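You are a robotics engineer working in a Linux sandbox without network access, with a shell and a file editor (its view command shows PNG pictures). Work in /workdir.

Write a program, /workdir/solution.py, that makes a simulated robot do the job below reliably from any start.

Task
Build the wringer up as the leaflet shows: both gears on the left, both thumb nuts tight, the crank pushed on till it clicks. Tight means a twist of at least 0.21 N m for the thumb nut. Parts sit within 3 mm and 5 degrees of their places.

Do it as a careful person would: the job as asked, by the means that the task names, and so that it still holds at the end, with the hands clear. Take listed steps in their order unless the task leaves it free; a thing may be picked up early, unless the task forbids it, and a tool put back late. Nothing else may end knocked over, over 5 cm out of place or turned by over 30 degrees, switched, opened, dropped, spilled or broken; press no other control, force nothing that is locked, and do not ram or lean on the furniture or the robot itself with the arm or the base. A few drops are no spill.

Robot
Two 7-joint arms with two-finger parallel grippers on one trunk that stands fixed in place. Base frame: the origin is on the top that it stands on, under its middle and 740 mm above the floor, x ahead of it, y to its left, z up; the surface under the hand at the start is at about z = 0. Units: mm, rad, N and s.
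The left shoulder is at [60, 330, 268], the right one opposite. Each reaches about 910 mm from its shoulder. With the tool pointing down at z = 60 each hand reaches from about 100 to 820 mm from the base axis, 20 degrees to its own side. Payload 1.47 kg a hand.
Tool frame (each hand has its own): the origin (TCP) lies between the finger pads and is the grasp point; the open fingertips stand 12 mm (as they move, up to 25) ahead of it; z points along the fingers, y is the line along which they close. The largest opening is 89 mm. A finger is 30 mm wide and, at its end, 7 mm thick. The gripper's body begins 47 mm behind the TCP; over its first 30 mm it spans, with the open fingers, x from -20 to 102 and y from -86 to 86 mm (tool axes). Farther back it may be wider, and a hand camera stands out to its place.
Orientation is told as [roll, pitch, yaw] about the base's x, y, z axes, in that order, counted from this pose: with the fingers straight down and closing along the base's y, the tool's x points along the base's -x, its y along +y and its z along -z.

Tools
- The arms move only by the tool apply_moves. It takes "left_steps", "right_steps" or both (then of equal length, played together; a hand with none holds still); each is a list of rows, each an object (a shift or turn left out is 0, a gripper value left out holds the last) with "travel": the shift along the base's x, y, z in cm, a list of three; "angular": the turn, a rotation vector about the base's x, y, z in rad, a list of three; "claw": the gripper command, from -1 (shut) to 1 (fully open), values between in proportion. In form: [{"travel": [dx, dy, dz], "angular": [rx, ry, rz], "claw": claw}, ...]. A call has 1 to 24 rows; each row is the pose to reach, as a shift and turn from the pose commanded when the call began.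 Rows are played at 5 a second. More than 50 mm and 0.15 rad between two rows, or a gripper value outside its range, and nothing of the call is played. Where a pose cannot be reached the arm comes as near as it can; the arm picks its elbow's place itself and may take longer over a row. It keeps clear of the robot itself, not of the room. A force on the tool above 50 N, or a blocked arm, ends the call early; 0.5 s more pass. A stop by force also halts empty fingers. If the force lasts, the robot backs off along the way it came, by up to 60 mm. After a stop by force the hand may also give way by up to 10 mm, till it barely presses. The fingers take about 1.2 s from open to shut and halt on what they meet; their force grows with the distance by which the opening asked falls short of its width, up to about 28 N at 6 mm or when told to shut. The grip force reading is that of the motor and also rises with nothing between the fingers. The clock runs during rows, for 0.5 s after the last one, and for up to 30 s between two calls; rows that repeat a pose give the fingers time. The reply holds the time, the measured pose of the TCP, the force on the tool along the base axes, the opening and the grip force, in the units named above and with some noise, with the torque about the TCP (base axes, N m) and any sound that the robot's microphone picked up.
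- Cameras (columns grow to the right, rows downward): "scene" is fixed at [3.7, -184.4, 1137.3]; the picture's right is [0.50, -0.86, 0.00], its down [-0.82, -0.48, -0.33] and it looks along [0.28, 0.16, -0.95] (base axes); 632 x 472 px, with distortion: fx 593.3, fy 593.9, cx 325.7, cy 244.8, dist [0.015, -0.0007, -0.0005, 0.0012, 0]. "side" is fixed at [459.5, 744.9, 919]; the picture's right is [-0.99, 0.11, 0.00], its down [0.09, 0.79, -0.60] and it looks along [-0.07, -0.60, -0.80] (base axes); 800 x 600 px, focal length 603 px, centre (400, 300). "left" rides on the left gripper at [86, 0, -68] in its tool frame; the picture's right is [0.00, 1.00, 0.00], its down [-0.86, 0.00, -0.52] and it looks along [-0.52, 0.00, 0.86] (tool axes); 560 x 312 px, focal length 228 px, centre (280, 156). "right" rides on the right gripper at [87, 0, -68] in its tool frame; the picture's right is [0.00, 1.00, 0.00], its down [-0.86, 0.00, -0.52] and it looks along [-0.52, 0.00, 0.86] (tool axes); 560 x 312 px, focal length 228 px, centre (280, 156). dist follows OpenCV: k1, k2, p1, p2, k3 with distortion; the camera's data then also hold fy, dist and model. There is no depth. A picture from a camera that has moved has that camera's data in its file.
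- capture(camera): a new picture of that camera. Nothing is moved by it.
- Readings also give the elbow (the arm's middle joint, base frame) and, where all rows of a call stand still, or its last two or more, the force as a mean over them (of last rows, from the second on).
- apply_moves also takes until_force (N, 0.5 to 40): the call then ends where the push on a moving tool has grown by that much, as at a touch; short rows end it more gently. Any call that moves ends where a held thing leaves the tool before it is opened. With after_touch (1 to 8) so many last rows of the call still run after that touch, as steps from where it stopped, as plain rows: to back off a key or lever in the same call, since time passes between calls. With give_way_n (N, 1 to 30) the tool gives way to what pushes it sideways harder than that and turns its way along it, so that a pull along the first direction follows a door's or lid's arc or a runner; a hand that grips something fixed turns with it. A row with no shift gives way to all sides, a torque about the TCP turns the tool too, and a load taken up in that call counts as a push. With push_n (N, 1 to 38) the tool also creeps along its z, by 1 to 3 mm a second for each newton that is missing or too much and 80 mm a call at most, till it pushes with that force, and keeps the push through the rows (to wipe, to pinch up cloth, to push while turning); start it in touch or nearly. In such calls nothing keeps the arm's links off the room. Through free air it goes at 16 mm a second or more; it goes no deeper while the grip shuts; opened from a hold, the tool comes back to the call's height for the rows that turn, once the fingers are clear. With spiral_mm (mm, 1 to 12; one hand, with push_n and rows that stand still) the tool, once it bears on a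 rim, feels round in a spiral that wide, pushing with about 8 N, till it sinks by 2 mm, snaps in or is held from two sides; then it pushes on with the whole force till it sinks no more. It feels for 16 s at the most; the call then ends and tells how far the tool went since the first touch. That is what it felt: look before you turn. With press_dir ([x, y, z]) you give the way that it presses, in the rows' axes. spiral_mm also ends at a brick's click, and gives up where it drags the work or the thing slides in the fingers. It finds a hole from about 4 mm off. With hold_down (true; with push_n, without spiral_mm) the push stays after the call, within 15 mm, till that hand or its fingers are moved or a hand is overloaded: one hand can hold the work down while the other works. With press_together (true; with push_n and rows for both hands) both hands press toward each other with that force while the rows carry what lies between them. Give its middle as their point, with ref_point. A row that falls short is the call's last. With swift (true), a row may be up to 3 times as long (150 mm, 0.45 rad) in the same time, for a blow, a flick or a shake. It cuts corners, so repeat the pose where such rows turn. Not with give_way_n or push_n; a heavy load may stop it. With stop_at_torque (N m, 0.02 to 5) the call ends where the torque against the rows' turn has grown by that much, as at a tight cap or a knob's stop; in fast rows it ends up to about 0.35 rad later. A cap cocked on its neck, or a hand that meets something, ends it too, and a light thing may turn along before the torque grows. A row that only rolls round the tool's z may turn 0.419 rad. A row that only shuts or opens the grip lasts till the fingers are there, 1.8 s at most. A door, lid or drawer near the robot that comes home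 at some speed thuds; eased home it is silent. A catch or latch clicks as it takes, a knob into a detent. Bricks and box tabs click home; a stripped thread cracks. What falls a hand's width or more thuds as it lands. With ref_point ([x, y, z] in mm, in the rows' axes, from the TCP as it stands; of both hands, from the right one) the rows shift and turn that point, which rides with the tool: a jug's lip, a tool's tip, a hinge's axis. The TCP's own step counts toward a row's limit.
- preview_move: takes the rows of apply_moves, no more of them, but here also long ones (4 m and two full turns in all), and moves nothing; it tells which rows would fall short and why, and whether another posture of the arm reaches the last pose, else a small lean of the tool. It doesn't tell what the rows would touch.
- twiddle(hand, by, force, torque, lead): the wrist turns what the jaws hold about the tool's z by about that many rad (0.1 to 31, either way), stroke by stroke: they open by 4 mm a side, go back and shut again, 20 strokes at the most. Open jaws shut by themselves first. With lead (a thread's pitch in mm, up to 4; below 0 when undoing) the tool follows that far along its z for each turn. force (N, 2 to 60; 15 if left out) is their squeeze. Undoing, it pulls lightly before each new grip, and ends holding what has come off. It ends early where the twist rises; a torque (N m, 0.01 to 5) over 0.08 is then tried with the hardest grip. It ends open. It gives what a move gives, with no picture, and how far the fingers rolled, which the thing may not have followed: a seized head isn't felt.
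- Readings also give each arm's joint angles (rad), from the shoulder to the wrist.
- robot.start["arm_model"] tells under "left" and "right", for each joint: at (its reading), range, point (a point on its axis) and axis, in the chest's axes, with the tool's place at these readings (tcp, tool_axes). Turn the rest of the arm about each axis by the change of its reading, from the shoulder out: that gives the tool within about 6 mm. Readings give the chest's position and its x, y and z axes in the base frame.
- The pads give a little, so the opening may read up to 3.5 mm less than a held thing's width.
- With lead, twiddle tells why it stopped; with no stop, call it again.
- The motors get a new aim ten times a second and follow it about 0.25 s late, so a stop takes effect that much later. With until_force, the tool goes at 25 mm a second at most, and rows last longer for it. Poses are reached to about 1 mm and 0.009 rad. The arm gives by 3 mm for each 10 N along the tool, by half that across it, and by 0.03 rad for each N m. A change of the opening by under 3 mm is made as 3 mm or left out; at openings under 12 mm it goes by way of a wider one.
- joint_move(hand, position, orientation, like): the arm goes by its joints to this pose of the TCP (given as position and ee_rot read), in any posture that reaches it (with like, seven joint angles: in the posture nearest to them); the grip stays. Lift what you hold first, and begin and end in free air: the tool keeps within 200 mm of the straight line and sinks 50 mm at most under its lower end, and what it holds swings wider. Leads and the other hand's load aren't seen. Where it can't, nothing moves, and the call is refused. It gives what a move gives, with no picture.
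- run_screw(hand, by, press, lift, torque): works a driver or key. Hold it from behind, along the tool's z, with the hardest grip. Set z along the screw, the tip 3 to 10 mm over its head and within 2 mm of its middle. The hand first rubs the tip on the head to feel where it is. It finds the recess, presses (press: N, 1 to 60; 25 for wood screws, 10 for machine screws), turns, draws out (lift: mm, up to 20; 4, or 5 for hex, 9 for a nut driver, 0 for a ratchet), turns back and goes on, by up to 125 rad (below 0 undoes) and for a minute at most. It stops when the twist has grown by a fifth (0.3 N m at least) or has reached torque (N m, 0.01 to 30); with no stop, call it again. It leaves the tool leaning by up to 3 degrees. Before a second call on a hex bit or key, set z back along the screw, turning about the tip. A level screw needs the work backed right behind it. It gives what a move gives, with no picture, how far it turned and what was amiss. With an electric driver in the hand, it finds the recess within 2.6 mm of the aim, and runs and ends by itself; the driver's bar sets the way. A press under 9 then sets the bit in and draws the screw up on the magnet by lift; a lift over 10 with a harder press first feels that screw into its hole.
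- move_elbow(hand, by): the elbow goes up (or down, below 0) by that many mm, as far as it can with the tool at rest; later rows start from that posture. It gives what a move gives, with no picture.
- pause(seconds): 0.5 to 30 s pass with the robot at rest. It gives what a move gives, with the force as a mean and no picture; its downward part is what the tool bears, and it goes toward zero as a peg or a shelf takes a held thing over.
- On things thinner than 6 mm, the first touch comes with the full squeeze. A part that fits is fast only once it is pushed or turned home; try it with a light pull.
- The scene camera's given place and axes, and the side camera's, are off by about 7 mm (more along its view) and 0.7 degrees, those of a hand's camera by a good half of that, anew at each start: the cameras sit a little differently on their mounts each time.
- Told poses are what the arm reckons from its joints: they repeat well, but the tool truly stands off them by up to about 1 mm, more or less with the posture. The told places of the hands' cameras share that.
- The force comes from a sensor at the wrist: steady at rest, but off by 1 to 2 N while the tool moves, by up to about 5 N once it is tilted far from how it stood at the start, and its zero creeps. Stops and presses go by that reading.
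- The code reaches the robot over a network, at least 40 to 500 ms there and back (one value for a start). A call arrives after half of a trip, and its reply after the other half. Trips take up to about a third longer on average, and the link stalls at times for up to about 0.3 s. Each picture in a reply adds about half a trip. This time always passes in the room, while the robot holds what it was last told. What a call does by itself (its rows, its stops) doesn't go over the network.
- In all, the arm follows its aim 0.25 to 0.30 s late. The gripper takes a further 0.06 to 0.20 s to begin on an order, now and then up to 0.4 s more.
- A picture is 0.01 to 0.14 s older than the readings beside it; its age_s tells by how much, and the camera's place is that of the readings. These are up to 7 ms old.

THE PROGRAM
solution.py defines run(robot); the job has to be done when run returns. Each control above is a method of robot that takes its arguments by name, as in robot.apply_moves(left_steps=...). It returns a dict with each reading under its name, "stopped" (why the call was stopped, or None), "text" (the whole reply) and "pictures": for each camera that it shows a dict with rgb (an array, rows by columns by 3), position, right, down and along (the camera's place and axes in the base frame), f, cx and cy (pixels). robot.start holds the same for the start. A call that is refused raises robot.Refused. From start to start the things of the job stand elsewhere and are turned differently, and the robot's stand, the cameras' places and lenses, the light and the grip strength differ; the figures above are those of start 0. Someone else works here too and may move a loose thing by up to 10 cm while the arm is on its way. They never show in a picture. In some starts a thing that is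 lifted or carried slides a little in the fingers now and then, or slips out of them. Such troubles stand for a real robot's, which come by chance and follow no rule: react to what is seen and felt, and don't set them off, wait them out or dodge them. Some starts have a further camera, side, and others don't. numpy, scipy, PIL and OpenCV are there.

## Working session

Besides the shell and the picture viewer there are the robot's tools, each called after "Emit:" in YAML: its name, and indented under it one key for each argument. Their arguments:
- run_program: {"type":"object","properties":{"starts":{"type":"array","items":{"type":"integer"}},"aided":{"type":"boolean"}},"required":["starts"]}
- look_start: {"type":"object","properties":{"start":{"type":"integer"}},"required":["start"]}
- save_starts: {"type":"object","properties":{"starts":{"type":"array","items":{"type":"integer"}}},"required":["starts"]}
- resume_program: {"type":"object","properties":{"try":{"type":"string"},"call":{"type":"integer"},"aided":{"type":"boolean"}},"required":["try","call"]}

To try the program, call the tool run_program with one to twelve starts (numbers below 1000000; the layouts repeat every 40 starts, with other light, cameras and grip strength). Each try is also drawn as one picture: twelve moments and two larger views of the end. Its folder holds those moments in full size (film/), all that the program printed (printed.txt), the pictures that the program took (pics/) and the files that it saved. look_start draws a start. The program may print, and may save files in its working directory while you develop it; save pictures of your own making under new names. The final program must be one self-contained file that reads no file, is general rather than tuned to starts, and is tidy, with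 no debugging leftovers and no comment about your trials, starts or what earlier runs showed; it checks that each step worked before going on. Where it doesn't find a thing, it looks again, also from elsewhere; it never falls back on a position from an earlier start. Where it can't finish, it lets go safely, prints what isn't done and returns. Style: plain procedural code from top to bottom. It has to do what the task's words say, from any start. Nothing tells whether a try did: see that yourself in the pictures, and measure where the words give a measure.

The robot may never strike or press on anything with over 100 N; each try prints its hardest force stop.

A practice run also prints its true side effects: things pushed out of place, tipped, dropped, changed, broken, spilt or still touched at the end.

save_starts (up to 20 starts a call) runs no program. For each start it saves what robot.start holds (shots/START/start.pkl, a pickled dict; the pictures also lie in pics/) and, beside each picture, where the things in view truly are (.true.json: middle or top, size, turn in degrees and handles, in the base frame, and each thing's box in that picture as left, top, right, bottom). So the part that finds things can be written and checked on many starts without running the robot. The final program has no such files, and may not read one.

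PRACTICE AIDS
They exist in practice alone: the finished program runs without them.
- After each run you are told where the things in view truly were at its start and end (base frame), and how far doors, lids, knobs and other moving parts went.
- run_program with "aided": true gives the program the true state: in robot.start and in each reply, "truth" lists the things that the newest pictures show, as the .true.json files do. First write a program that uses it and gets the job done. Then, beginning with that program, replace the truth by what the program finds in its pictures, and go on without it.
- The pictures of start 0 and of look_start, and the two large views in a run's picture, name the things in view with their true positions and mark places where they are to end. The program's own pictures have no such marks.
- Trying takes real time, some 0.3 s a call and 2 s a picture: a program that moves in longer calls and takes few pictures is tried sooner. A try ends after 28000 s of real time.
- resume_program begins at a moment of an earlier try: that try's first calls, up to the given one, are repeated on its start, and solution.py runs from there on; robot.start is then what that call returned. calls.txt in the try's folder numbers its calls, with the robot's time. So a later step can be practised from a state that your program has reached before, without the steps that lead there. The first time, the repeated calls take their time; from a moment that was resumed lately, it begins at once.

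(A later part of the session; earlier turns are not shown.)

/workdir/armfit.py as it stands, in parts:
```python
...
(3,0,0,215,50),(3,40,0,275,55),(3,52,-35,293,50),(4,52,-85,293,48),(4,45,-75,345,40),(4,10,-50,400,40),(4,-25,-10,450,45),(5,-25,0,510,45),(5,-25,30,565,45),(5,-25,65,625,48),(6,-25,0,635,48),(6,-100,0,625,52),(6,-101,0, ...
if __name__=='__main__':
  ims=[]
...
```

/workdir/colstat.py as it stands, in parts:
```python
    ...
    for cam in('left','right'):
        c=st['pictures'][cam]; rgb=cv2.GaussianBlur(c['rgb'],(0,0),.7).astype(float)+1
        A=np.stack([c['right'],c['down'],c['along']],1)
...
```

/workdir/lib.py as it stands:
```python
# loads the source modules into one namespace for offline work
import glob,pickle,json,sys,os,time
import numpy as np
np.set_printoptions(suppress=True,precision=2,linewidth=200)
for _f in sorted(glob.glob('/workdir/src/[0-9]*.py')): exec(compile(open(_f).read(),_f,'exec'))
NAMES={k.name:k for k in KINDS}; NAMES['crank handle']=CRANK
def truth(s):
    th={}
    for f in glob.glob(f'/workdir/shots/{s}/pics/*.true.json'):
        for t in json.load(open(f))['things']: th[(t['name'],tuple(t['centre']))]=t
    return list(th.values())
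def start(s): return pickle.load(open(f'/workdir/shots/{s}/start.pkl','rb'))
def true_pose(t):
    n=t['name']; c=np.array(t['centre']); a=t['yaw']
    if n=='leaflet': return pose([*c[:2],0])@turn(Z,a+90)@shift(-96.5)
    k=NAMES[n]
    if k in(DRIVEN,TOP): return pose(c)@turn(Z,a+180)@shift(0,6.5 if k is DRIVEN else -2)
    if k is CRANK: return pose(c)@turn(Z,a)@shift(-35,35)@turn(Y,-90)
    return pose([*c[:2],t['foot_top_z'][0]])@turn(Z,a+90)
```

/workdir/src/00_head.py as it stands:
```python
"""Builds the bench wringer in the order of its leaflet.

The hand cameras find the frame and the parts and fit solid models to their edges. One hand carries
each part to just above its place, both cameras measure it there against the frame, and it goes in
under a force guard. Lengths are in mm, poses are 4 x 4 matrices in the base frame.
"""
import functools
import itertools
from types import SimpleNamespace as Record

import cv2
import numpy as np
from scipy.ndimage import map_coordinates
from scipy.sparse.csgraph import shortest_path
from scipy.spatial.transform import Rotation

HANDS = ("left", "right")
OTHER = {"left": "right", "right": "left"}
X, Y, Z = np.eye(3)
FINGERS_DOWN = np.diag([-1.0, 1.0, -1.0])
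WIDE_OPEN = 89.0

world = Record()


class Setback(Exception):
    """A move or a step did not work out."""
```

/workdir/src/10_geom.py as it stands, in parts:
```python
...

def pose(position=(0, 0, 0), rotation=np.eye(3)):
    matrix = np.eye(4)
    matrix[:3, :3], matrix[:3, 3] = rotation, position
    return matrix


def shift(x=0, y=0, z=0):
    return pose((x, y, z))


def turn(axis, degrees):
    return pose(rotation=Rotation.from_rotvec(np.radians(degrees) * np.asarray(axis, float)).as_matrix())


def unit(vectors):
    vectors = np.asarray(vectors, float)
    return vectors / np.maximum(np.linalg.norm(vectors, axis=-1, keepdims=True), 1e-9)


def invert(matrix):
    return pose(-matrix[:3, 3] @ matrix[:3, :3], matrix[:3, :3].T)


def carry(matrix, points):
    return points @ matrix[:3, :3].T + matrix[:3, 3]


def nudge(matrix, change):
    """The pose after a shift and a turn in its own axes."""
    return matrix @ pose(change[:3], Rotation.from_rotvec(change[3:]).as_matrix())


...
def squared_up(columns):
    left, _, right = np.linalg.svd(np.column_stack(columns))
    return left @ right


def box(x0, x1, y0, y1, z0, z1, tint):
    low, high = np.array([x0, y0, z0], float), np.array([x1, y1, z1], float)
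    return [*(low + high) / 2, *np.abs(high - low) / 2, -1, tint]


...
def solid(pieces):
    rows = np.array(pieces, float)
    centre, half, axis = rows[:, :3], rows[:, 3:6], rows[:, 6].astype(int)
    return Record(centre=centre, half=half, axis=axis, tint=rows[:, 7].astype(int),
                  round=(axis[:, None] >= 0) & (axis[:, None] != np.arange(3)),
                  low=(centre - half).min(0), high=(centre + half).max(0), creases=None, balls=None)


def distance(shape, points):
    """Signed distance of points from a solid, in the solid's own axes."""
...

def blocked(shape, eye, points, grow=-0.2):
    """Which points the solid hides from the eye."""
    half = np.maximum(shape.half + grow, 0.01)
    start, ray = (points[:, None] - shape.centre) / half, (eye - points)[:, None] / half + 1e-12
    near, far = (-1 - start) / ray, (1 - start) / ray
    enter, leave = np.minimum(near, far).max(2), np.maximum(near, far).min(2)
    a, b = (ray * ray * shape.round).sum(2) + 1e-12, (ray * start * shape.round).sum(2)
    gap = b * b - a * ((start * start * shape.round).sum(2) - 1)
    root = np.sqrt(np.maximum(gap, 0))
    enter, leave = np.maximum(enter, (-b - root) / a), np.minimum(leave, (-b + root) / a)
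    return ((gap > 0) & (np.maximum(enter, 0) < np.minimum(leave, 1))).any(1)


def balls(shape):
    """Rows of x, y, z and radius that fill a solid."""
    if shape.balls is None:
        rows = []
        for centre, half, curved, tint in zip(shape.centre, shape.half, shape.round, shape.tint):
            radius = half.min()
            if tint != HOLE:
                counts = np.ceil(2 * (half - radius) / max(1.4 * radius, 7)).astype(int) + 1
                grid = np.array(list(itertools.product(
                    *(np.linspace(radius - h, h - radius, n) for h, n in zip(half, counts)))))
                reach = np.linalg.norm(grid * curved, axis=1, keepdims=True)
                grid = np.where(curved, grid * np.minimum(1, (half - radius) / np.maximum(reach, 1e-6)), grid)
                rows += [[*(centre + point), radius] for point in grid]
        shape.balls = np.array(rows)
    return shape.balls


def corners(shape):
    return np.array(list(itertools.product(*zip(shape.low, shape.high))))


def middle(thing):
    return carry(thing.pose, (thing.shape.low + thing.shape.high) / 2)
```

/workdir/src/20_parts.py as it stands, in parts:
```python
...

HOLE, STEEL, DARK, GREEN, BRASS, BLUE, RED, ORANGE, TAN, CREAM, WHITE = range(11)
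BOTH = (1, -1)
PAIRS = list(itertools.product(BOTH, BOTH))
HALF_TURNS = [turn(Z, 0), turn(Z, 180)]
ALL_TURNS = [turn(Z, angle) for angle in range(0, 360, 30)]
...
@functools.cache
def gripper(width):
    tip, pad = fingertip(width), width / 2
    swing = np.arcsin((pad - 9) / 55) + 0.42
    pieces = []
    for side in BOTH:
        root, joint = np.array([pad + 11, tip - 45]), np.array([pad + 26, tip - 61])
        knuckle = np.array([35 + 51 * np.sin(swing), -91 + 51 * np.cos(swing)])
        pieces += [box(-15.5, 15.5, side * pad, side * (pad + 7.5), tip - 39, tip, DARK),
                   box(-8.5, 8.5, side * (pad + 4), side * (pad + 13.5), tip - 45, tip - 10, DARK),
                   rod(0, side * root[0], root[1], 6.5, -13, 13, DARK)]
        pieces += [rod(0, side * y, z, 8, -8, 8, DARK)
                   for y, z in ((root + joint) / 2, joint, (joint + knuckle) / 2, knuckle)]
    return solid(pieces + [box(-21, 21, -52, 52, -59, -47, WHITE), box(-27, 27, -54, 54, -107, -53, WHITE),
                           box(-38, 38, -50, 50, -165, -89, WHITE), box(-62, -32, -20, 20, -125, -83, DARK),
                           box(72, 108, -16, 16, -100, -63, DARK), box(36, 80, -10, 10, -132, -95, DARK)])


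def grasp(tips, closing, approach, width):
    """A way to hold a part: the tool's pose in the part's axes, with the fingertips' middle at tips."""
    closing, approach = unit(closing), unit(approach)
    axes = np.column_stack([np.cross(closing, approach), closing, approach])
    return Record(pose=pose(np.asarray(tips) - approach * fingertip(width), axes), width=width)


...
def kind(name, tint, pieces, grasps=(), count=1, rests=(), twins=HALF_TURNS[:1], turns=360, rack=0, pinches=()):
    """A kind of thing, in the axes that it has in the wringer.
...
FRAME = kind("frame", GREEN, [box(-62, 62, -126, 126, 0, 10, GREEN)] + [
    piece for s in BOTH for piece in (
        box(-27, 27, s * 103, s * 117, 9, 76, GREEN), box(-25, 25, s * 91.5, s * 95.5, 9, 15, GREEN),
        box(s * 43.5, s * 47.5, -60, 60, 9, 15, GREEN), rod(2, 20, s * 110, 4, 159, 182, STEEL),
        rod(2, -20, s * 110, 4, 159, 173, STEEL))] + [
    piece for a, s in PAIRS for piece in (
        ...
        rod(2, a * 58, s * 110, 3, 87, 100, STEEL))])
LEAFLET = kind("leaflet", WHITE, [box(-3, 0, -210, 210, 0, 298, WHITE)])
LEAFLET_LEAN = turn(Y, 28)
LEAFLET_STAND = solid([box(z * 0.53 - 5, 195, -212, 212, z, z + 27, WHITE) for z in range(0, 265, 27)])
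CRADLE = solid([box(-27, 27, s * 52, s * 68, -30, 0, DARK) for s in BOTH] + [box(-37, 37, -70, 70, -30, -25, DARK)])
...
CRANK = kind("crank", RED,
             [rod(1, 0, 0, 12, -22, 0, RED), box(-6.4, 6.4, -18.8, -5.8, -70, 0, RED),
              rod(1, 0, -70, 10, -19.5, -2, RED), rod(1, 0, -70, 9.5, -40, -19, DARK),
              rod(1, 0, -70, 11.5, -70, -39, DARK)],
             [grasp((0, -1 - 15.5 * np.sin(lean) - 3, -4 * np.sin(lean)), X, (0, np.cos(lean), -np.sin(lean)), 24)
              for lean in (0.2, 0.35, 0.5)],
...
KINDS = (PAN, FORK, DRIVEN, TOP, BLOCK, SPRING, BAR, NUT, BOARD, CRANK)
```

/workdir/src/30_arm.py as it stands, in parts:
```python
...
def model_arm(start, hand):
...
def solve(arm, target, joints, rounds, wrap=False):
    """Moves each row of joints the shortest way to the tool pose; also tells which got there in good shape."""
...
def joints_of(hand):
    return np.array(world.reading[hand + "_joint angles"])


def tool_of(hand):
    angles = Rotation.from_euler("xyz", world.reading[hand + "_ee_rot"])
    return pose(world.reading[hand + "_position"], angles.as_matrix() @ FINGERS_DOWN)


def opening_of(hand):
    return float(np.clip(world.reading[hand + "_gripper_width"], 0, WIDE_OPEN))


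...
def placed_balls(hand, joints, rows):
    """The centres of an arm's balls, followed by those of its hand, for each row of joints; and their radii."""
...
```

View /workdir/v/a.png

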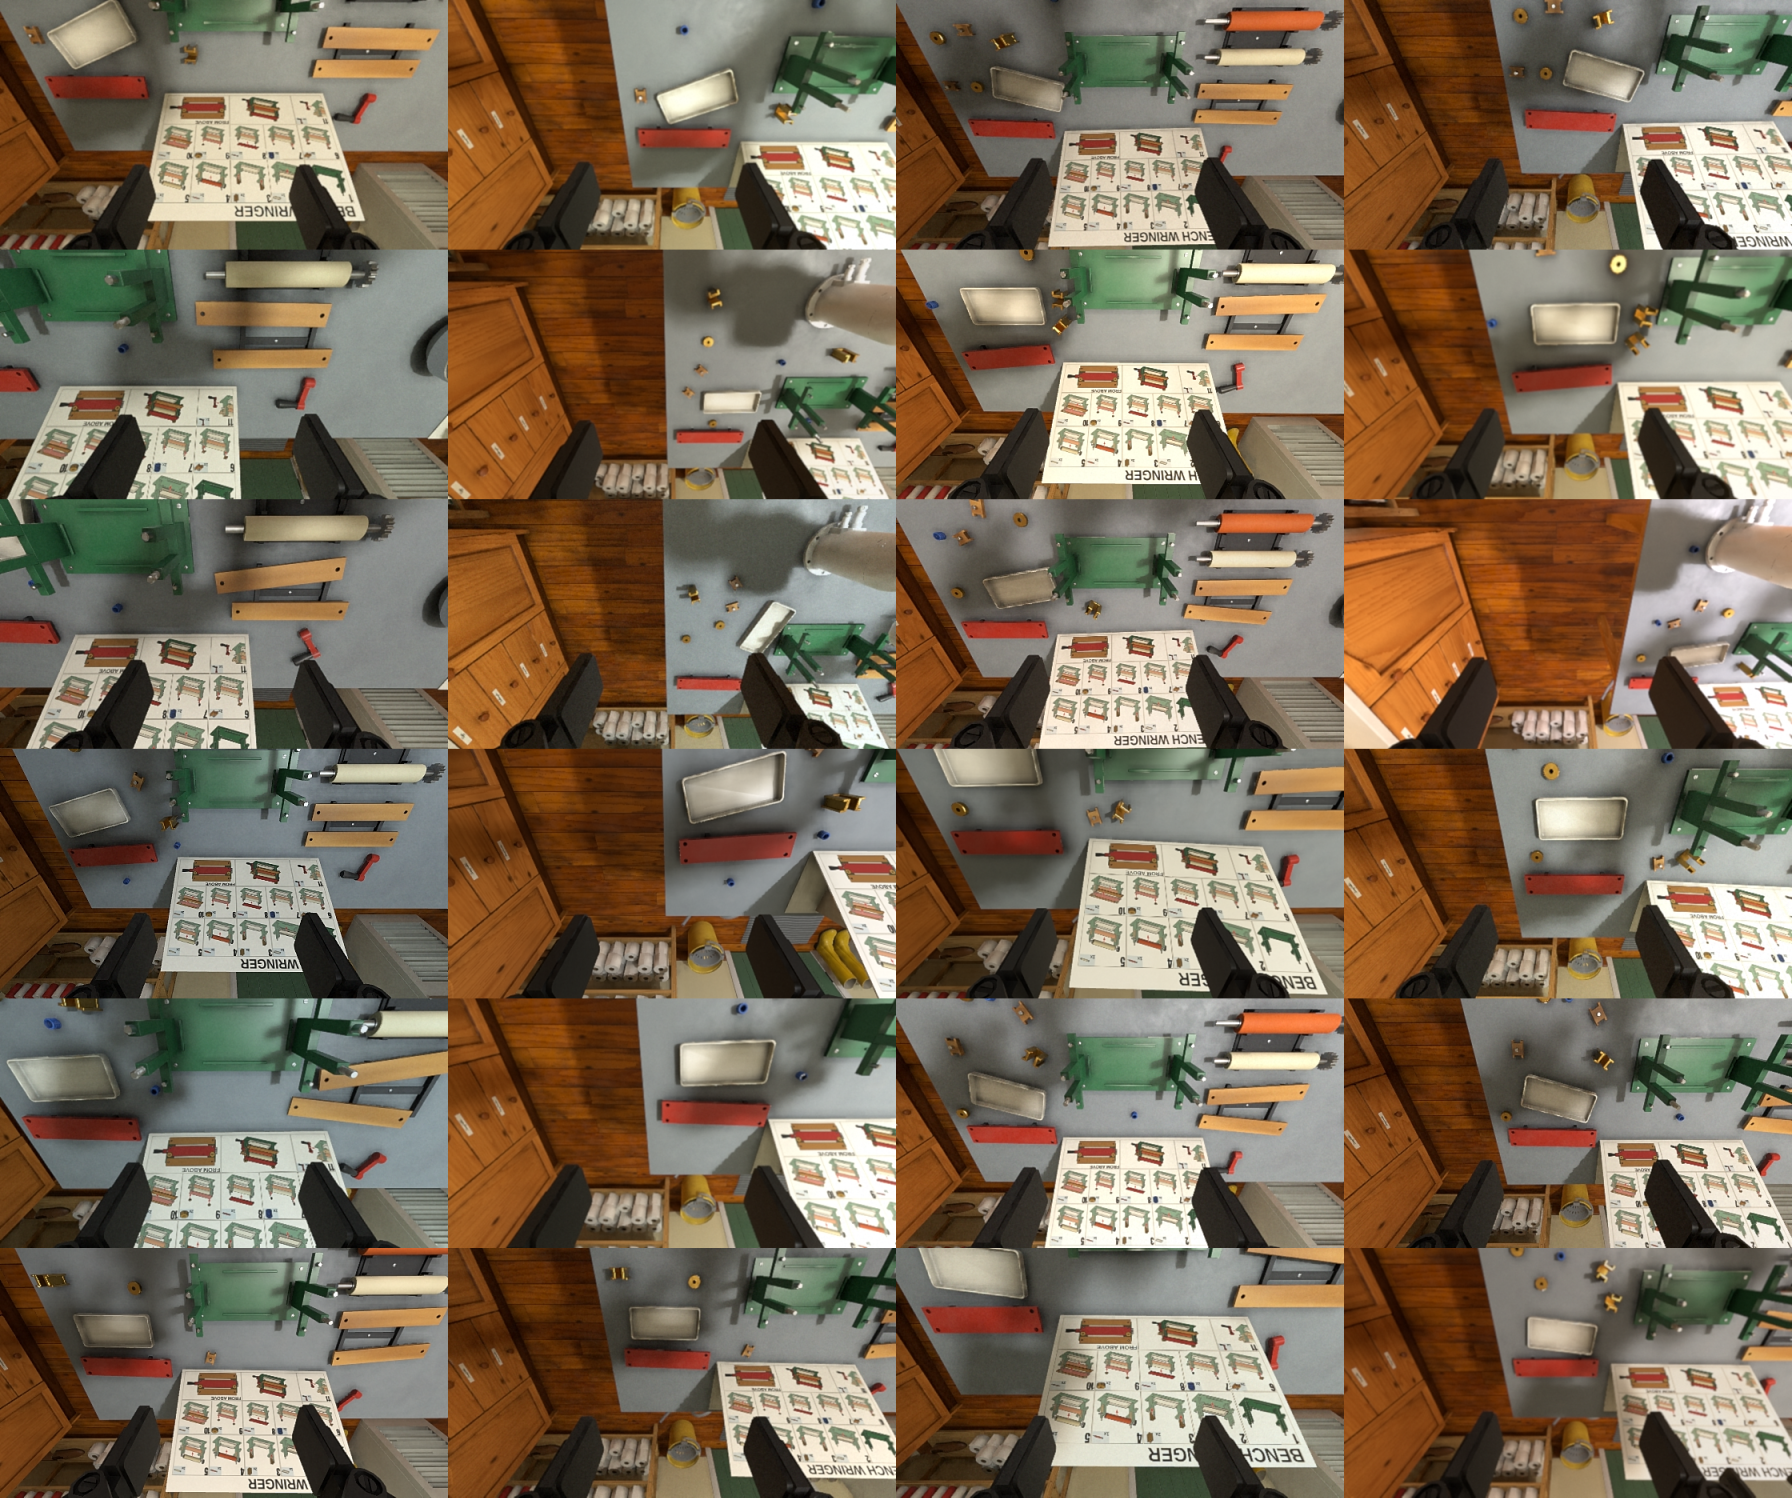

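```bash
cd /workdir && python3 - <<'EOF'
import re
s=open('src/10_geom.py').read()
old=s[s.index('def blocked'):s.index('def balls')]
new='''def crossing(start, ray):
    """Where rays enter and leave the cube of half side one."""
    near, far = (-1 - start) / ray, (1 - start) / ray
    return np.maximum(np.minimum(near, far).max(-1), 0), np.minimum(np.maximum(near, far).min(-1), 1)


def blocked(shape, eye, points, grow=-0.2):
    """Which points the solid hides from the eye."""
    ray, size = eye - points + 1e-9, (shape.high - shape.low) / 2 + grow
    hit = np.less(*crossing((points - (shape.high + shape.low) / 2) / size, ray / size))
    half = np.maximum(shape.half + grow, 0.01)
    start, ray = (points[hit, None] - shape.centre) / half, ray[hit, None] / half
    enter, leave = crossing(start, ray)
    a, b = (ray * ray * shape.round).sum(2) + 1e-12, (ray * start * shape.round).sum(2)
    gap = b * b - a * ((start * start * shape.round).sum(2) - 1)
    root = np.sqrt(np.maximum(gap, 0))
    hit[hit] = ((gap > 0) & (np.maximum(enter, (-b - root) / a) < np.minimum(leave, (-b + root) / a))).any(1)
    return hit


'''
s=s.replace(old,new)
s=s.replace("creases=None, balls=None)","balls=None, creases=None, hulls=None)")
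s=s.replace('''def corners(shape):''','''def hulls(shape):
    """For each piece, 24 points that span it."""
    if shape.hulls is None:
        ring = np.radians(np.arange(24) // 2 * 30)
        drum = np.column_stack([np.tile(BOTH, 12), np.cos(ring), np.sin(ring)])
        cube = np.array(list(itertools.product(BOTH, repeat=3)) * 3)
        shape.hulls = np.array([centre + half * (cube if axis < 0 else np.roll(drum, axis, 1))
                                for centre, half, axis in zip(shape.centre, shape.half, shape.axis)])
    return shape.hulls


def spaced(half):
    count = max(int(2 * half / EDGE_STEP), 1)
    return ((np.arange(count) + 0.5) / count * 2 - 1)[:, None] * half


def edge_rows(points, along, outward, tint):
    return np.column_stack([points, *np.broadcast_arrays(along, outward, points)[:2], np.full(len(points), tint)])


def creases(shape):
    """Rows of point, direction, outward direction and tint along the solid's sharp edges."""
    if shape.creases is None:
        rows = []
        for centre, half, axis, tint in zip(shape.centre, shape.half, shape.axis, shape.tint):
            lines = []
            for index in range(3):
                along, first, second = np.roll(np.eye(3), -index, 0)
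                if axis < 0:
                    lines += [(centre + spaced(half[index]) * along + (a * first + b * second) * half,
                               along, a * first, b * second) for a, b in PAIRS]
                elif axis == index:
                    angles = spaced(np.pi * (half @ first)) / (half @ first)
                    radial = np.cos(angles) * first + np.sin(angles) * second
                    lines += [(centre + (radial + end * along) * half, np.cross(along, radial), radial, end * along)
                              for end in BOTH]
            for points, along, first, second in lines:
                sharp = sum(distance(shape, points + 0.08 * (a * first + b * second)) < 0 for a, b in PAIRS) == 1
                outward, shade = (-first, shape.tint[0]) if tint == HOLE else (unit(first + second), tint)
                rows.append(edge_rows(points, along, outward, shade)[sharp])
        shape.creases = np.vstack(rows)
    return shape.creases


def limbs(shape, eye):
    """The same rows along the lines where round pieces turn away from the eye."""
    rows = [np.zeros((0, 10))]
    for centre, half, axis, tint in zip(shape.centre, shape.half, shape.axis, shape.tint):
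        along, first, second = np.roll(np.eye(3), -axis, 0)
        a, b = (eye - centre) @ first, (eye - centre) @ second
        if axis >= 0 and tint != HOLE and np.hypot(a, b) > 1.05 * (half @ first):
            for angle in np.arctan2(b, a) + np.array(BOTH) * np.arccos((half @ first) / np.hypot(a, b)):
                radial = np.cos(angle) * first + np.sin(angle) * second
                rows.append(edge_rows(centre + spaced(half[axis]) * along + radial * half, along, radial, tint))
    return np.vstack(rows)


def corners(shape):''')
open('src/10_geom.py','w').write(s)
s=open('src/00_head.py').read()
s=s.replace('WIDE_OPEN = 89.0\n','''WIDE_OPEN = 89.0
EDGE_STEP = 1.2
BOTH = (1, -1)
PAIRS = list(itertools.product(BOTH, BOTH))
HOLE, STEEL, DARK, GREEN, BRASS, BLUE, RED, ORANGE, TAN, CREAM, WHITE = range(11)
''')
open('src/00_head.py','w').write(s)
s=open('src/20_parts.py').read()
s=s.replace('''HOLE, STEEL, DARK, GREEN, BRASS, BLUE, RED, ORANGE, TAN, CREAM, WHITE = range(11)
BOTH = (1, -1)
PAIRS = list(itertools.product(BOTH, BOTH))
''','')
s=s.replace('def gripper(width):','def gripper(width, camera=True):')
s=s[:s.index('    return solid(pieces + [box(-21')]+'''    pieces += [box(-21, 21, -52, 52, -59, -47, WHITE), box(-27, 27, -54, 54, -107, -53, WHITE),
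               box(-38, 38, -50, 50, -165, -89, WHITE), box(-62, -32, -20, 20, -125, -83, DARK)]
    if camera:
        pieces += [box(72, 108, -16, 16, -100, -63, DARK), box(36, 80, -10, 10, -132, -95, DARK)]
    return solid(pieces)


'''+s[s.index('def grasp('):]
s=s.replace('''LEAFLET = kind("leaflet", WHITE, [box(-3, 0, -210, 210, 0, 298, WHITE)])
LEAFLET_LEAN = turn(Y, 28)
''','''LEAFLET = kind("leaflet", WHITE, [box(0, 3, -210, 210, 0, 299, WHITE)], rests=[(0.47, 0, -0.883)])
''')
open('src/20_parts.py','w').write(s)
EOF
cat > src/40_see.py <<'EOF'
# ---------------------------------------------------------------- pictures

# Hue and its leeway in degrees, and the saturation from which a colour counts, against the table's grey.
COLOURS = {GREEN: (135, 36, 0.22), BRASS: (36, 16, 0.36), BLUE: (222, 24, 0.34), RED: (5, 11, 0.45),
           ORANGE: (19, 8, 0.5), TAN: (31, 9, 0.36), CREAM: (44, 22, 0.12)}
OPPONENTS = np.array([[0.25, 0.25, 0.25], [1.2, -1.2, 0], [0.5, 0.5, -1]], np.float32).T


def make_view(hand, picture):
    """A hand camera's picture with its pose, and with what of the robot stands in it."""
    rgb = cv2.GaussianBlur(picture["rgb"].astype(np.float32), (0, 0), 0.7) + 2
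    level = rgb.mean(2)
    grey = (np.abs(np.log(rgb / level[..., None])).max(2) < 0.16) & (level > 60) & (rgb.max(2) < 245)
    if grey.sum() > 500:
        rgb = rgb / np.median(rgb[grey & (level >= np.median(level[grey]))], 0)
    else:
        rgb = rgb / np.percentile(level, 80)
    told = pose(picture["position"], squared_up([picture["right"], picture["down"], picture["along"]]))
    arms = [placed_balls(side, joints_of(side)[None], np.zeros((0, 4))) for side in HANDS]
    return Record(hand=hand, told=told, camera=told @ world.mounts[hand], tool=tool_of(hand), focal=picture["f"],
                  centre=np.array([picture["cx"], picture["cy"]]) - 0.5, size=np.array(level.shape[::-1]),
                  hsv=cv2.cvtColor(rgb.astype(np.float32), cv2.COLOR_RGB2HSV), opponent=rgb @ OPPONENTS, likeness={},
                  screens=[Record(shape=gripper(round(opening_of(side)), side != hand), pose=tool_of(side))
                           for side in HANDS],
                  balls=np.vstack([np.column_stack([points[0], radii]) for points, radii in arms]))


def snap(hand):
    act("pause", seconds=0.5)
    return make_view(hand, world.robot.capture(camera=hand)["pictures"][hand])


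def likeness(view, tint):
    """From 0 to 1, how well each pixel suits a tint."""
    if tint not in view.likeness:
        hue, saturation, value = view.hsv.transpose(2, 0, 1)
        if tint in COLOURS:
            wanted, leeway, least = COLOURS[tint]
            off = ((hue - wanted + 180) % 360 - 180) / leeway
            suits = np.exp(-off ** 4) * np.clip(saturation / least * 1.4 - 0.8, 0, 1) * np.clip(value * 14 - 0.8, 0, 1)
        else:
            suits = np.clip(value * 5 - 0.8, 0, 1)
        if tint in (STEEL, CREAM, WHITE):
            suits = suits * np.clip(5 - saturation * 10, 0, 1)
        view.likeness[tint] = (np.clip(2 - value * 3, 0, 1) if tint == DARK else suits).astype(np.float32)
    return view.likeness[tint]


def project(view, points):
    local = carry(invert(view.camera), points)
    depth = np.maximum(local[..., 2], 1e-3)
    return local[..., :2] / depth[..., None] * view.focal + view.centre, depth


def on_level(view, pixels, height):
    """Where the rays through these pixels come down to a height."""
    rays = np.column_stack([(pixels - view.centre) / view.focal, np.ones(len(pixels))]) @ view.camera[:3, :3].T
    eye = view.camera[:3, 3]
    return eye + rays * ((eye[2] - height) / np.maximum(-rays[:, 2], 1e-3))[:, None]


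def sample(image, pixels):
    return map_coordinates(image, [pixels[..., 1], pixels[..., 0]], order=1, mode="nearest")


def in_sight(view, points, things, rim=4):
    """Which points lie in the picture with neither the robot nor one of the things before them."""
    pixels, depth = project(view, points)
    seen = (depth > 25) & (pixels > rim).all(1) & (pixels < view.size - 1 - rim).all(1)
    eye = view.camera[:3, 3]
    for grow, group in ((0.8, view.screens), (-0.2, things)):
        for thing in group:
            back = invert(thing.pose)
            seen[seen] = ~blocked(thing.shape, carry(back, eye), carry(back, points[seen]), grow)
    rays, centres = points[seen] - eye, view.balls[:, :3] - eye
    length = np.linalg.norm(rays, axis=1, keepdims=True)
    along = np.clip(rays @ centres.T / length, 0, length)
    seen[seen] = ((centres ** 2).sum(1) - along * (2 * rays @ centres.T / length - along)
                  > (view.balls[:, 3] + 4) ** 2).all(1)
    return seen


# ---------------------------------------------------------------- fitting solids to edges

def visible_edges(view, thing, others, spacing=2.5):
    """Points along the edges of a thing that the view shows, with their normals in the picture."""
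    shape, eye = thing.shape, carry(invert(thing.pose), view.camera[:3, 3])
    rows = np.vstack([creases(shape), limbs(shape, eye)])
    pixel = np.linalg.norm(rows[:, :3] - eye, axis=1) / view.focal
    rows = rows[np.diff(np.floor(np.cumsum(np.minimum(EDGE_STEP / pixel / spacing, 1))), prepend=0) > 0]
    rows = rows[in_sight(view, carry(thing.pose, rows[:, :3]), [thing, *others])]
    rays = rows[:, :3] - eye
    across = np.cross(unit(rays), rows[:, 3:6])
    weight = np.linalg.norm(across, axis=1)
    across = unit(across * np.sign((across * rows[:, 6:9]).sum(1, keepdims=True)))
    pixel = np.linalg.norm(rays, axis=1, keepdims=True) / view.focal
    contour, near_contour = (~blocked(shape, eye, eye + 3 * (rays + across * step), 0) for step in (0.3, 3 * pixel))
    use = (contour | ~near_contour) & (weight > 0.25)
    points = carry(thing.pose, rows[use, :3])
    pixels, depth = project(view, points)
    along = unit(project(view, points + 0.1 * rows[use, 3:6] @ thing.pose[:3, :3].T)[0] - pixels)
    normal = along[:, ::-1] * [1, -1]
    outward = project(view, points + 0.1 * across[use] @ thing.pose[:3, :3].T)[0] - pixels
    normal *= np.sign((normal * outward).sum(1, keepdims=True))
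    slope = np.column_stack([normal * view.focal, -(normal * (pixels - view.centre)).sum(1)]) / depth[:, None]
    return Record(points=points, pixels=pixels, normal=normal, slope=slope @ view.camera[:3, :3].T,
                  tint=rows[use, 9].astype(int), contour=contour[use],
                  weight=weight[use] * np.where(contour[use], 1, 0.5) * np.clip(EDGE_STEP / pixel[use, 0] / 2, 1, 2))


def edge_profiles(view, edges, reach):
    """For steps along each normal: where exactly an edge peaks there, and how much it looks like the thing's."""
    steps = np.arange(-reach - 2, reach + 2.1, 0.5)
    pixels = edges.pixels[:, None] + steps[:, None] * edges.normal[:, None]
    colour = np.stack([sample(view.opponent[..., channel], pixels) for channel in range(3)], 2)
    suits = np.zeros(pixels.shape[:2])
    for tint in set(edges.tint):
        suits[edges.tint == tint] = sample(likeness(view, tint), pixels[edges.tint == tint])
    change = np.linalg.norm(colour[:, 4:-2] - colour[:, 2:-4], axis=2)
    before, here, after = change[:, :-2], change[:, 1:-1], change[:, 2:]
    inner, outer = suits[:, :-8], suits[:, 8:]
    lone = (edges.contour & (edges.tint != WHITE) & (edges.tint != STEEL))[:, None]
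    strength = np.clip(here / 0.08 - 0.2, 0, 1) * (0.7 + 0.3 * np.minimum(here / 0.25, 1))
    merit = (here >= before) & (here > after)
    merit = merit * strength * np.minimum(1.3 * inner, 1) * (1 - 0.6 * outer * lone)
    return steps[4:-4] + 0.25 * (before - after) / np.minimum(before - 2 * here + after, -1e-6), merit


def twist_rows(edges, pivot):
    """How far each edge point moves in the picture for a shift and a turn in the pivot's axes."""
    axes = pivot[:3, :3]
    return np.hstack([edges.slope @ axes, np.cross(edges.points - pivot[:3, 3], edges.slope) @ axes])


def leeway(mm, degrees):
    return np.concatenate([np.broadcast_to(mm, 3), np.radians(np.broadcast_to(degrees, 3))])


def fit(views, thing, spread, reaches, pivot=None, anchors=(), others=(), view_spread=(0.05, 0.01),
        mount_spread=(0.01, 0.005)):
    """Moves a thing, the hands and their cameras, each within its spread, till the edges suit the pictures.

    spread holds in the pivot's axes. The anchors stand still and lend their edges; the others only hide.
    A thing in a hand goes with that hand's view. Gives the thing's pose, the share of its outline that
    the pictures bear out, its uncertainty and the corrections of the cameras' mounts.
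    """
    pivot = pose(middle(thing)) if pivot is None else pivot
    spreads = np.concatenate([spread] + [leeway(*mount_spread)] * 2 + [leeway(*view_spread)] * len(views))
    change = np.zeros((len(spreads) // 6, 6))
    links = [[(3 + index, view.tool), (1 + HANDS.index(view.hand), view.camera)] for index, view in enumerate(views)]
    own_links = [link[0] for link, view in zip(links, views) if view.hand == getattr(thing, "hand", None)][-1:]
    own_links.append((0, pivot))

    def moved(start, chain):
        for block, about in chain[::-1]:
            start = nudge(about, change[block]) @ invert(about) @ start
        return start

    for reach in reaches:
        now = Record(shape=thing.shape, pose=moved(thing.pose, own_links))
        rows, found, merit, weight, outline = [], [], [], [], []
        for view, chain in zip(views, links):
            view = Record(**{**vars(view), "camera": moved(view.camera, chain)})
            for subject in (now, *anchors):
                edges = visible_edges(view, subject, [one for one in (now, *anchors, *others) if one is not subject],
                                      2.5 if subject is now else 5)
                block_rows = np.zeros((len(edges.points), *change.shape))
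                for sign, (block, about) in [(-1, link) for link in chain] + [(1, link) for link in own_links]:
                    if sign < 0 or subject is now:
                        block_rows[:, block] += sign * twist_rows(edges, about)
                places, merits = edge_profiles(view, edges, reach)
                rows.append(block_rows.reshape(-1, len(spreads)))
                found.append(places)
                merit.append(merits)
                weight.append(edges.weight * np.where(edges.tint == STEEL, 0.4, 1))
                outline.append(edges.contour & (edges.tint == thing.shape.tint[0]) & (subject is now))
        rows, found, merit, weight, outline = map(np.concatenate, (rows, found, merit, weight, outline))
        step, every = np.zeros(len(spreads)), np.arange(len(rows))
        for width in reach * np.array([0.6, 0.5, 0.4, 0.3]):
            scores = merit * np.exp(-0.5 * ((found - (rows @ step)[:, None]) / width) ** 2)
            best = scores.argmax(1)
            weighted = rows.T * (weight * scores[every, best] / max(width, 0.8) ** 2)
            information = weighted @ rows + np.diag(spreads ** -2.0)
            step = np.linalg.solve(information, weighted @ found[every, best] - change.ravel() / spreads ** 2)
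        change += step.reshape(-1, 6)
    borne = (merit * (np.abs(found - (rows @ step)[:, None]) < 1.2)).max(1, initial=0)[outline]
    return Record(pose=moved(thing.pose, own_links), support=np.minimum(borne / 0.5, 1).sum() / (len(borne) + 2),
                  seen=len(borne), doubt=np.sqrt(np.diag(np.linalg.inv(information))[:6]),
                  mounts={hand: nudge(np.eye(4), change[1 + index]) for index, hand in enumerate(HANDS)})


# ---------------------------------------------------------------- finding things

def rested(kind, down, height=0):
    """The pose of a kind that lies with this direction down, its middle over the origin."""
    axis = np.cross(down, -Z)
    tilt = turn(unit(axis) if axis.any() else Y, np.degrees(np.arccos(np.clip(down @ -Z, -1, 1))))
    points = carry(tilt, hulls(kind.shape).reshape(-1, 3))
    centre = carry(tilt, (kind.shape.low + kind.shape.high) / 2)
    return shift(-centre[0], -centre[1], height - points[:, 2].min()) @ tilt


def open_ground(view, things):
    """The pixels that show the table's level with nothing known before it."""
    columns, lines = np.meshgrid(*(np.arange(1.5, size, 4) for size in view.size))
    points = on_level(view, np.column_stack([columns.ravel(), lines.ravel()]), 11)
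    free = in_sight(view, points, things, 0) & (np.linalg.norm(points - view.camera[:3, 3], axis=1) < 950)
    return cv2.resize(free.reshape(lines.shape).astype(np.float32), tuple(view.size)) > 0.99


def brightness(view, tint):
    """A picture in which things of a tint stand out as bright."""
    if tint in (WHITE, CREAM):
        pale = np.log(view.hsv[..., 2] + 0.15) * 2.5 + likeness(view, CREAM) * 0.3
        return pale - 2 * (1 - likeness(view, WHITE))
    return likeness(view, tint)


def patches(view, kind, free):
    """The pixels in the middle of patches that might be of this kind, the largest first."""
    bright = brightness(view, kind.tint)
    if kind.tint in (WHITE, CREAM):
        kernel = np.ones((61, 61) if kind is not LEAFLET else (201, 201), np.uint8)
        bright = cv2.morphologyEx(np.maximum(bright, -0.6), cv2.MORPH_TOPHAT, kernel) * 1.4
    mask = cv2.morphologyEx(((bright > 0.5) & free).astype(np.uint8), cv2.MORPH_CLOSE, np.ones((3, 3), np.uint8))
    _, _, stats, centres = cv2.connectedComponentsWithStats(mask)
    area = stats[:, 4] * (project(view, on_level(view, centres, 15))[1] / view.focal) ** 2
    sides = np.sort(kind.shape.high - kind.shape.low)
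    likely = (area > sides[0] * sides[1] * 0.1) & (area < sides[1] * sides[2] * 6) & (stats[:, 4] >= 12)
    return [centres[index] for index in np.argsort(-stats[:, 4]) if index and likely[index]][:12]


def outline_match(view, kind, free, place, lies, slide):
    """Slides each way to lie over the level around a place; gives for each the best score and its pose.

    The score is the share of the outline that lies on a step up to the kind's colour.
    """
    eye, size = view.camera[:3, 3], np.linalg.norm(kind.shape.high - kind.shape.low)
    cell = max(project(view, place)[1] / view.focal * 0.8, size / 90)
    pieces = hulls(kind.shape)[kind.shape.tint == kind.tint]
    outlines = []
    for lie in lies:
        rays = carry(shift(*place[:2]) @ lie, pieces) - eye
        outlines.append((eye + rays * (place[2] - eye[2]) / np.minimum(rays[..., 2:], -20) - place)[..., :2] / cell)
    half, margin = int(min(np.abs(outlines).max(), 120)) + 2, int(slide / cell) + 1
    grid = np.arange(-half - margin, half + margin + 1) * cell
    pixels = project(view, place + np.stack([*np.meshgrid(grid, grid), np.zeros((len(grid),) * 2)], 2))[0]
    pixels = pixels.astype(np.float32)
    flat = cv2.remap(brightness(view, kind.tint), pixels, None, cv2.INTER_LINEAR, borderMode=cv2.BORDER_REPLICATE)
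    known = cv2.remap(free.astype(np.float32), pixels, None, cv2.INTER_LINEAR)
    down, right = np.gradient(cv2.GaussianBlur(flat, (0, 0), 0.8))
    scale = known / np.maximum(np.hypot(down, right), 0.14)
    flux = -np.gradient(down * scale, axis=0) - np.gradient(right * scale, axis=1)
    filled = (np.clip(flat, 0, 1) - 1) * known if kind.tint in COLOURS and kind.tint != CREAM else 0 * flat
    results = []
    for lie, outline in zip(lies, outlines):
        stencil = np.zeros((2 * half + 1,) * 2, np.uint8)
        for piece in outline:
            cv2.fillConvexPoly(stencil, cv2.convexHull(np.round((piece + half) * 16).astype(np.int32)), 1, shift=4)
        stencil = cv2.GaussianBlur(stencil.astype(np.float32), (0, 0), 0.6)
        length = np.hypot(*np.gradient(stencil)).sum() + 1
        scores = cv2.matchTemplate(flux / length + filled / (stencil.sum() + 1), stencil, cv2.TM_CCORR)
        line, column = np.unravel_index(scores.argmax(), scores.shape)
        results.append((float(scores.max()), shift(*place[:2] + (np.array([column, line]) - margin) * cell) @ lie))
    return results


def detect(view, kind, free, pixel, rests, angles):
    """The best score and pose of a thing of this kind at a patch."""
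    size, best = np.linalg.norm(kind.shape.high - kind.shape.low), (-1, None)
    for lie in rests:
        height = middle(Record(shape=kind.shape, pose=lie))[2]
        place = on_level(view, pixel[None], height)[0]
        rough = outline_match(view, kind, free, place, [turn(Z, angle) @ lie for angle in angles], size * 0.45)
        for _, found in sorted(rough, key=lambda result: -result[0])[:2]:
            for wiggle in ((-5, 0, 5), (-2, 0, 2)) if len(angles) > 1 else ((0,),):
                place = middle(Record(shape=kind.shape, pose=found))
                lies = [turn(Z, angle) @ shift(*-place[:2]) @ found for angle in wiggle]
                score, found = max(outline_match(view, kind, free, place, lies, size * 0.15), key=lambda one: one[0])
            best = max(best, (score, found), key=lambda one: one[0])
    return best


EOF
cat > t_det.py <<'EOF'
from lib import *
def setup(s):
    st=start(s); world.reading=st; world.arms={h:model_arm(st,h) for h in HANDS}; world.mounts={h:np.eye(4) for h in HANDS}; world.load={h:None for h in HANDS}; world.parts=[]; world.fixtures=[]
    return st
def overlay(im,view,thing,col=(255,0,255),k=1,others=()):
    e=visible_edges(view,thing,others,1)
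    for u,v in ((e.pixels+.5)*k-.5).round().astype(int):
        if 0<=v<im.shape[0] and 0<=u<im.shape[1]: im[v,u]=col
if __name__=='__main__':
  ims=[]
  for s in map(int,sys.argv[1:]):
    st=setup(s); T=truth(s)
    for h in HANDS:
        t0=time.time(); v=make_view(h,st['pictures'][h]); im=cv2.resize(st['pictures'][h]['rgb'][...,::-1],None,fx=1.5,fy=1.5); free=open_ground(v,[]); known=[]
        for k in (LEAFLET,FRAME)+KINDS:
            out=[]
            for px in patches(v,k,free):
                ang=np.arange(-20,21,10) if k in(FRAME,LEAFLET) else np.arange(0,max(k.turns,1),10)
                sc,p=detect(v,k,free,px,[rested(k,k.rests[1 if k is CRANK else 0],k.rack)],ang)
                if sc>.35:
                    th=Record(shape=k.shape,pose=p); r=fit([v],th,leeway((10,10,.5),(.3,.3,10)),(5,3,2),others=known); th.pose=r.pose
                    d=min([np.linalg.norm(middle(th)[:2]-middle(Record(shape=k.shape,pose=true_pose(t)))[:2]) for t in T if NAMES.get(t['name']) is k]+[999])
                    out.append((sc,r.support,d,th))
            out.sort(key=lambda o:-o[0])
            print(s,h,k.name,' | '.join(f'{a:.2f} {b:.2f} {"OK" if d<20 else "x" if d<999 else middle(th).round()}' for a,b,d,th in out))
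            for o in out[:k.count]:
                overlay(im,v,o[3],k=1.5)
            if k in(FRAME,LEAFLET) and out: known.append(out[0][3]); free=open_ground(v,known)
        ims.append(im); print('t',round(time.time()-t0,1))
  cv2.imwrite('v/a.png',np.vstack([np.hstack(ims[i:i+2]) for i in range(0,len(ims),2)]))
EOF
python3 t_det.py 2 10 18
```

```text
2 left leaflet 
2 left frame 0.36 0.78 [338.  49.  91.]
2 left drip pan 0.83 0.93 OK | 0.82 0.93 OK | 0.55 0.72 x | 0.52 0.51 x | 0.52 0.51 x | 0.49 0.47 x | 0.47 0.46 x | 0.45 0.00 x
2 left bearing fork 0.62 0.76 OK
2 left driven roller 0.79 0.96 OK | 0.39 0.43 x | 0.39 0.42 x | 0.38 0.41 x
2 left top roller 0.87 0.92 OK | 0.56 0.46 x | 0.55 0.45 x | 0.55 0.45 x | 0.50 0.41 x | 0.49 0.00 x | 0.45 0.00 x | 0.40 0.00 x | 0.40 0.00 x | 0.39 0.00 x
2 left pressure block 0.59 0.64 x | 0.59 0.66 OK | 0.37 0.32 x
2 left pressure spring 
2 left top bar 0.87 0.98 OK | 0.62 0.97 OK
2 left thumb nut 0.86 0.80 OK | 0.75 0.90 OK | 0.59 0.75 x | 0.54 0.74 x
2 left feed board 0.84 0.90 OK | 0.83 0.89 OK | 0.36 0.72 x
2 left crank 0.55 0.67 x | 0.39 0.56 OK
t 5.1
2 right leaflet 
2 right frame 
2 right drip pan 0.66 0.50 x | 0.61 0.43 x | 0.50 0.54 x | 0.50 0.56 x | 0.46 0.00 x | 0.43 0.16 x | 0.43 0.16 x | 0.42 0.57 x | 0.36 0.32 x | 0.36 0.00 x
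2 right bearing fork 0.41 0.63 OK
2 right driven roller 
2 right top roller 0.70 0.48 [ 918. -436.   30.] | 0.64 0.67 x | 0.63 0.66 x | 0.61 0.23 x | 0.59 0.25 x | 0.52 0.20 x | 0.46 0.38 x | 0.43 0.13 [ 558. -821.   30.] | 0.43 0.00 [ 520. -617.   30.] | 0.40 0.24 x | 0.40 0.22 x
2 right pressure block 0.64 0.62 x | 0.63 0.79 OK | 0.49 0.38 x | 0.40 0.87 OK
2 right pressure spring 
2 right top bar 0.74 0.89 OK
2 right thumb nut 0.88 0.90 OK | 0.84 0.92 OK | 0.43 0.60 x | 0.40 0.35 x | 0.40 0.42 x
2 right feed board 
2 right crank 0.55 0.72 x | 0.39 0.43 x
t 3.6
10 left leaflet 
10 left frame 0.38 0.77 [340. -52.  90.]
10 left drip pan 0.69 0.86 OK | 0.49 0.47 x | 0.48 0.46 x | 0.44 0.44 x | 0.42 0.41 x | 0.42 0.43 x | 0.36 0.46 x
10 left bearing fork 0.42 0.80 OK
10 left driven roller 0.77 0.97 OK
10 left top roller 0.87 0.93 OK | 0.87 0.93 OK | 0.54 0.53 x | 0.54 0.00 x | 0.53 0.00 x | 0.53 0.52 x | 0.51 0.00 x | 0.50 0.66 x | 0.38 0.39 x | 0.38 0.39 x
10 left pressure block 0.48 0.59 x | 0.47 0.77 OK | 0.43 0.83 OK
10 left pressure spring 0.44 0.79 OK
10 left top bar 0.82 0.88 OK | 0.36 0.55 x
10 left thumb nut 0.88 0.73 OK | 0.74 0.91 OK | 0.42 0.53 x | 0.42 0.62 x
10 left feed board 0.81 0.96 OK | 0.81 0.96 OK
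10 left crank 0.58 0.56 x | 0.40 0.74 OK | 0.39 0.38 x
t 3.1
10 right leaflet 
10 right frame 
10 right drip pan 0.56 0.18 x | 0.48 0.22 x | 0.46 0.61 x | 0.46 0.61 x | 0.43 0.39 x | 0.39 0.00 x
10 right bearing fork 
10 right driven roller 
10 right top roller 0.61 0.02 x | 0.58 0.03 x | 0.55 0.00 [  396. -1257.    30.] | 0.55 0.24 x | 0.54 0.43 [ 705. -799.   31.] | 0.42 0.18 x | 0.41 0.00 x | 0.41 0.00 x | 0.38 0.00 x | 0.37 0.02 x
10 right pressure block 
10 right pressure spring 
10 right top bar 
10 right thumb nut 0.44 0.58 OK | 0.40 0.88 OK
10 right feed board 
10 right crank 
t 3.7
18 left leaflet 
18 left frame 
18 left drip pan 0.93 0.92 OK | 0.52 0.55 x | 0.52 0.52 x | 0.48 0.49 x | 0.39 0.32 x | 0.37 0.44 x
18 left bearing fork 0.61 0.86 OK
18 left driven roller 0.80 0.93 OK
18 left top roller 0.76 0.90 OK | 0.59 0.50 x | 0.58 0.48 x | 0.49 0.27 x | 0.46 0.01 x | 0.44 0.42 x
18 left pressure block 0.65 0.79 OK | 0.56 0.63 OK | 0.44 0.58 x | 0.35 0.36 x
18 left pressure spring 
18 left top bar 0.87 0.90 OK | 0.41 0.65 x
18 left thumb nut 0.85 0.72 OK | 0.38 0.41 x | 0.35 0.46 x
18 left feed board 0.87 0.98 OK | 0.87 0.98 OK
18 left crank 0.57 0.58 x | 0.46 0.61 OK
t 4.3
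18 right leaflet 
18 right frame 
18 right drip pan 0.61 0.51 x | 0.49 0.42 x | 0.43 0.35 x | 0.38 0.43 x
18 right bearing fork 0.61 0.77 OK
18 right driven roller 
18 right top roller 0.68 0.69 x | 0.53 0.56 x | 0.52 0.25 x | 0.50 0.27 x | 0.46 0.00 x | 0.45 0.00 x | 0.45 0.04 x | 0.44 0.07 x | 0.44 0.08 x | 0.39 0.11 [ 546. -813.   30.]
18 right pressure block 0.70 0.85 OK | 0.55 0.83 x | 0.53 0.88 OK | 0.46 0.48 x
18 right pressure spring 
18 right top bar 0.85 0.73 OK
18 right thumb nut 0.89 0.70 OK | 0.54 0.55 x | 0.53 0.50 x | 0.46 0.40 x
18 right feed board 0.44 0.88 OK | 0.43 0.88 OK
18 right crank 0.44 0.48 x | 0.41 0.69 OK
t 4.5
```

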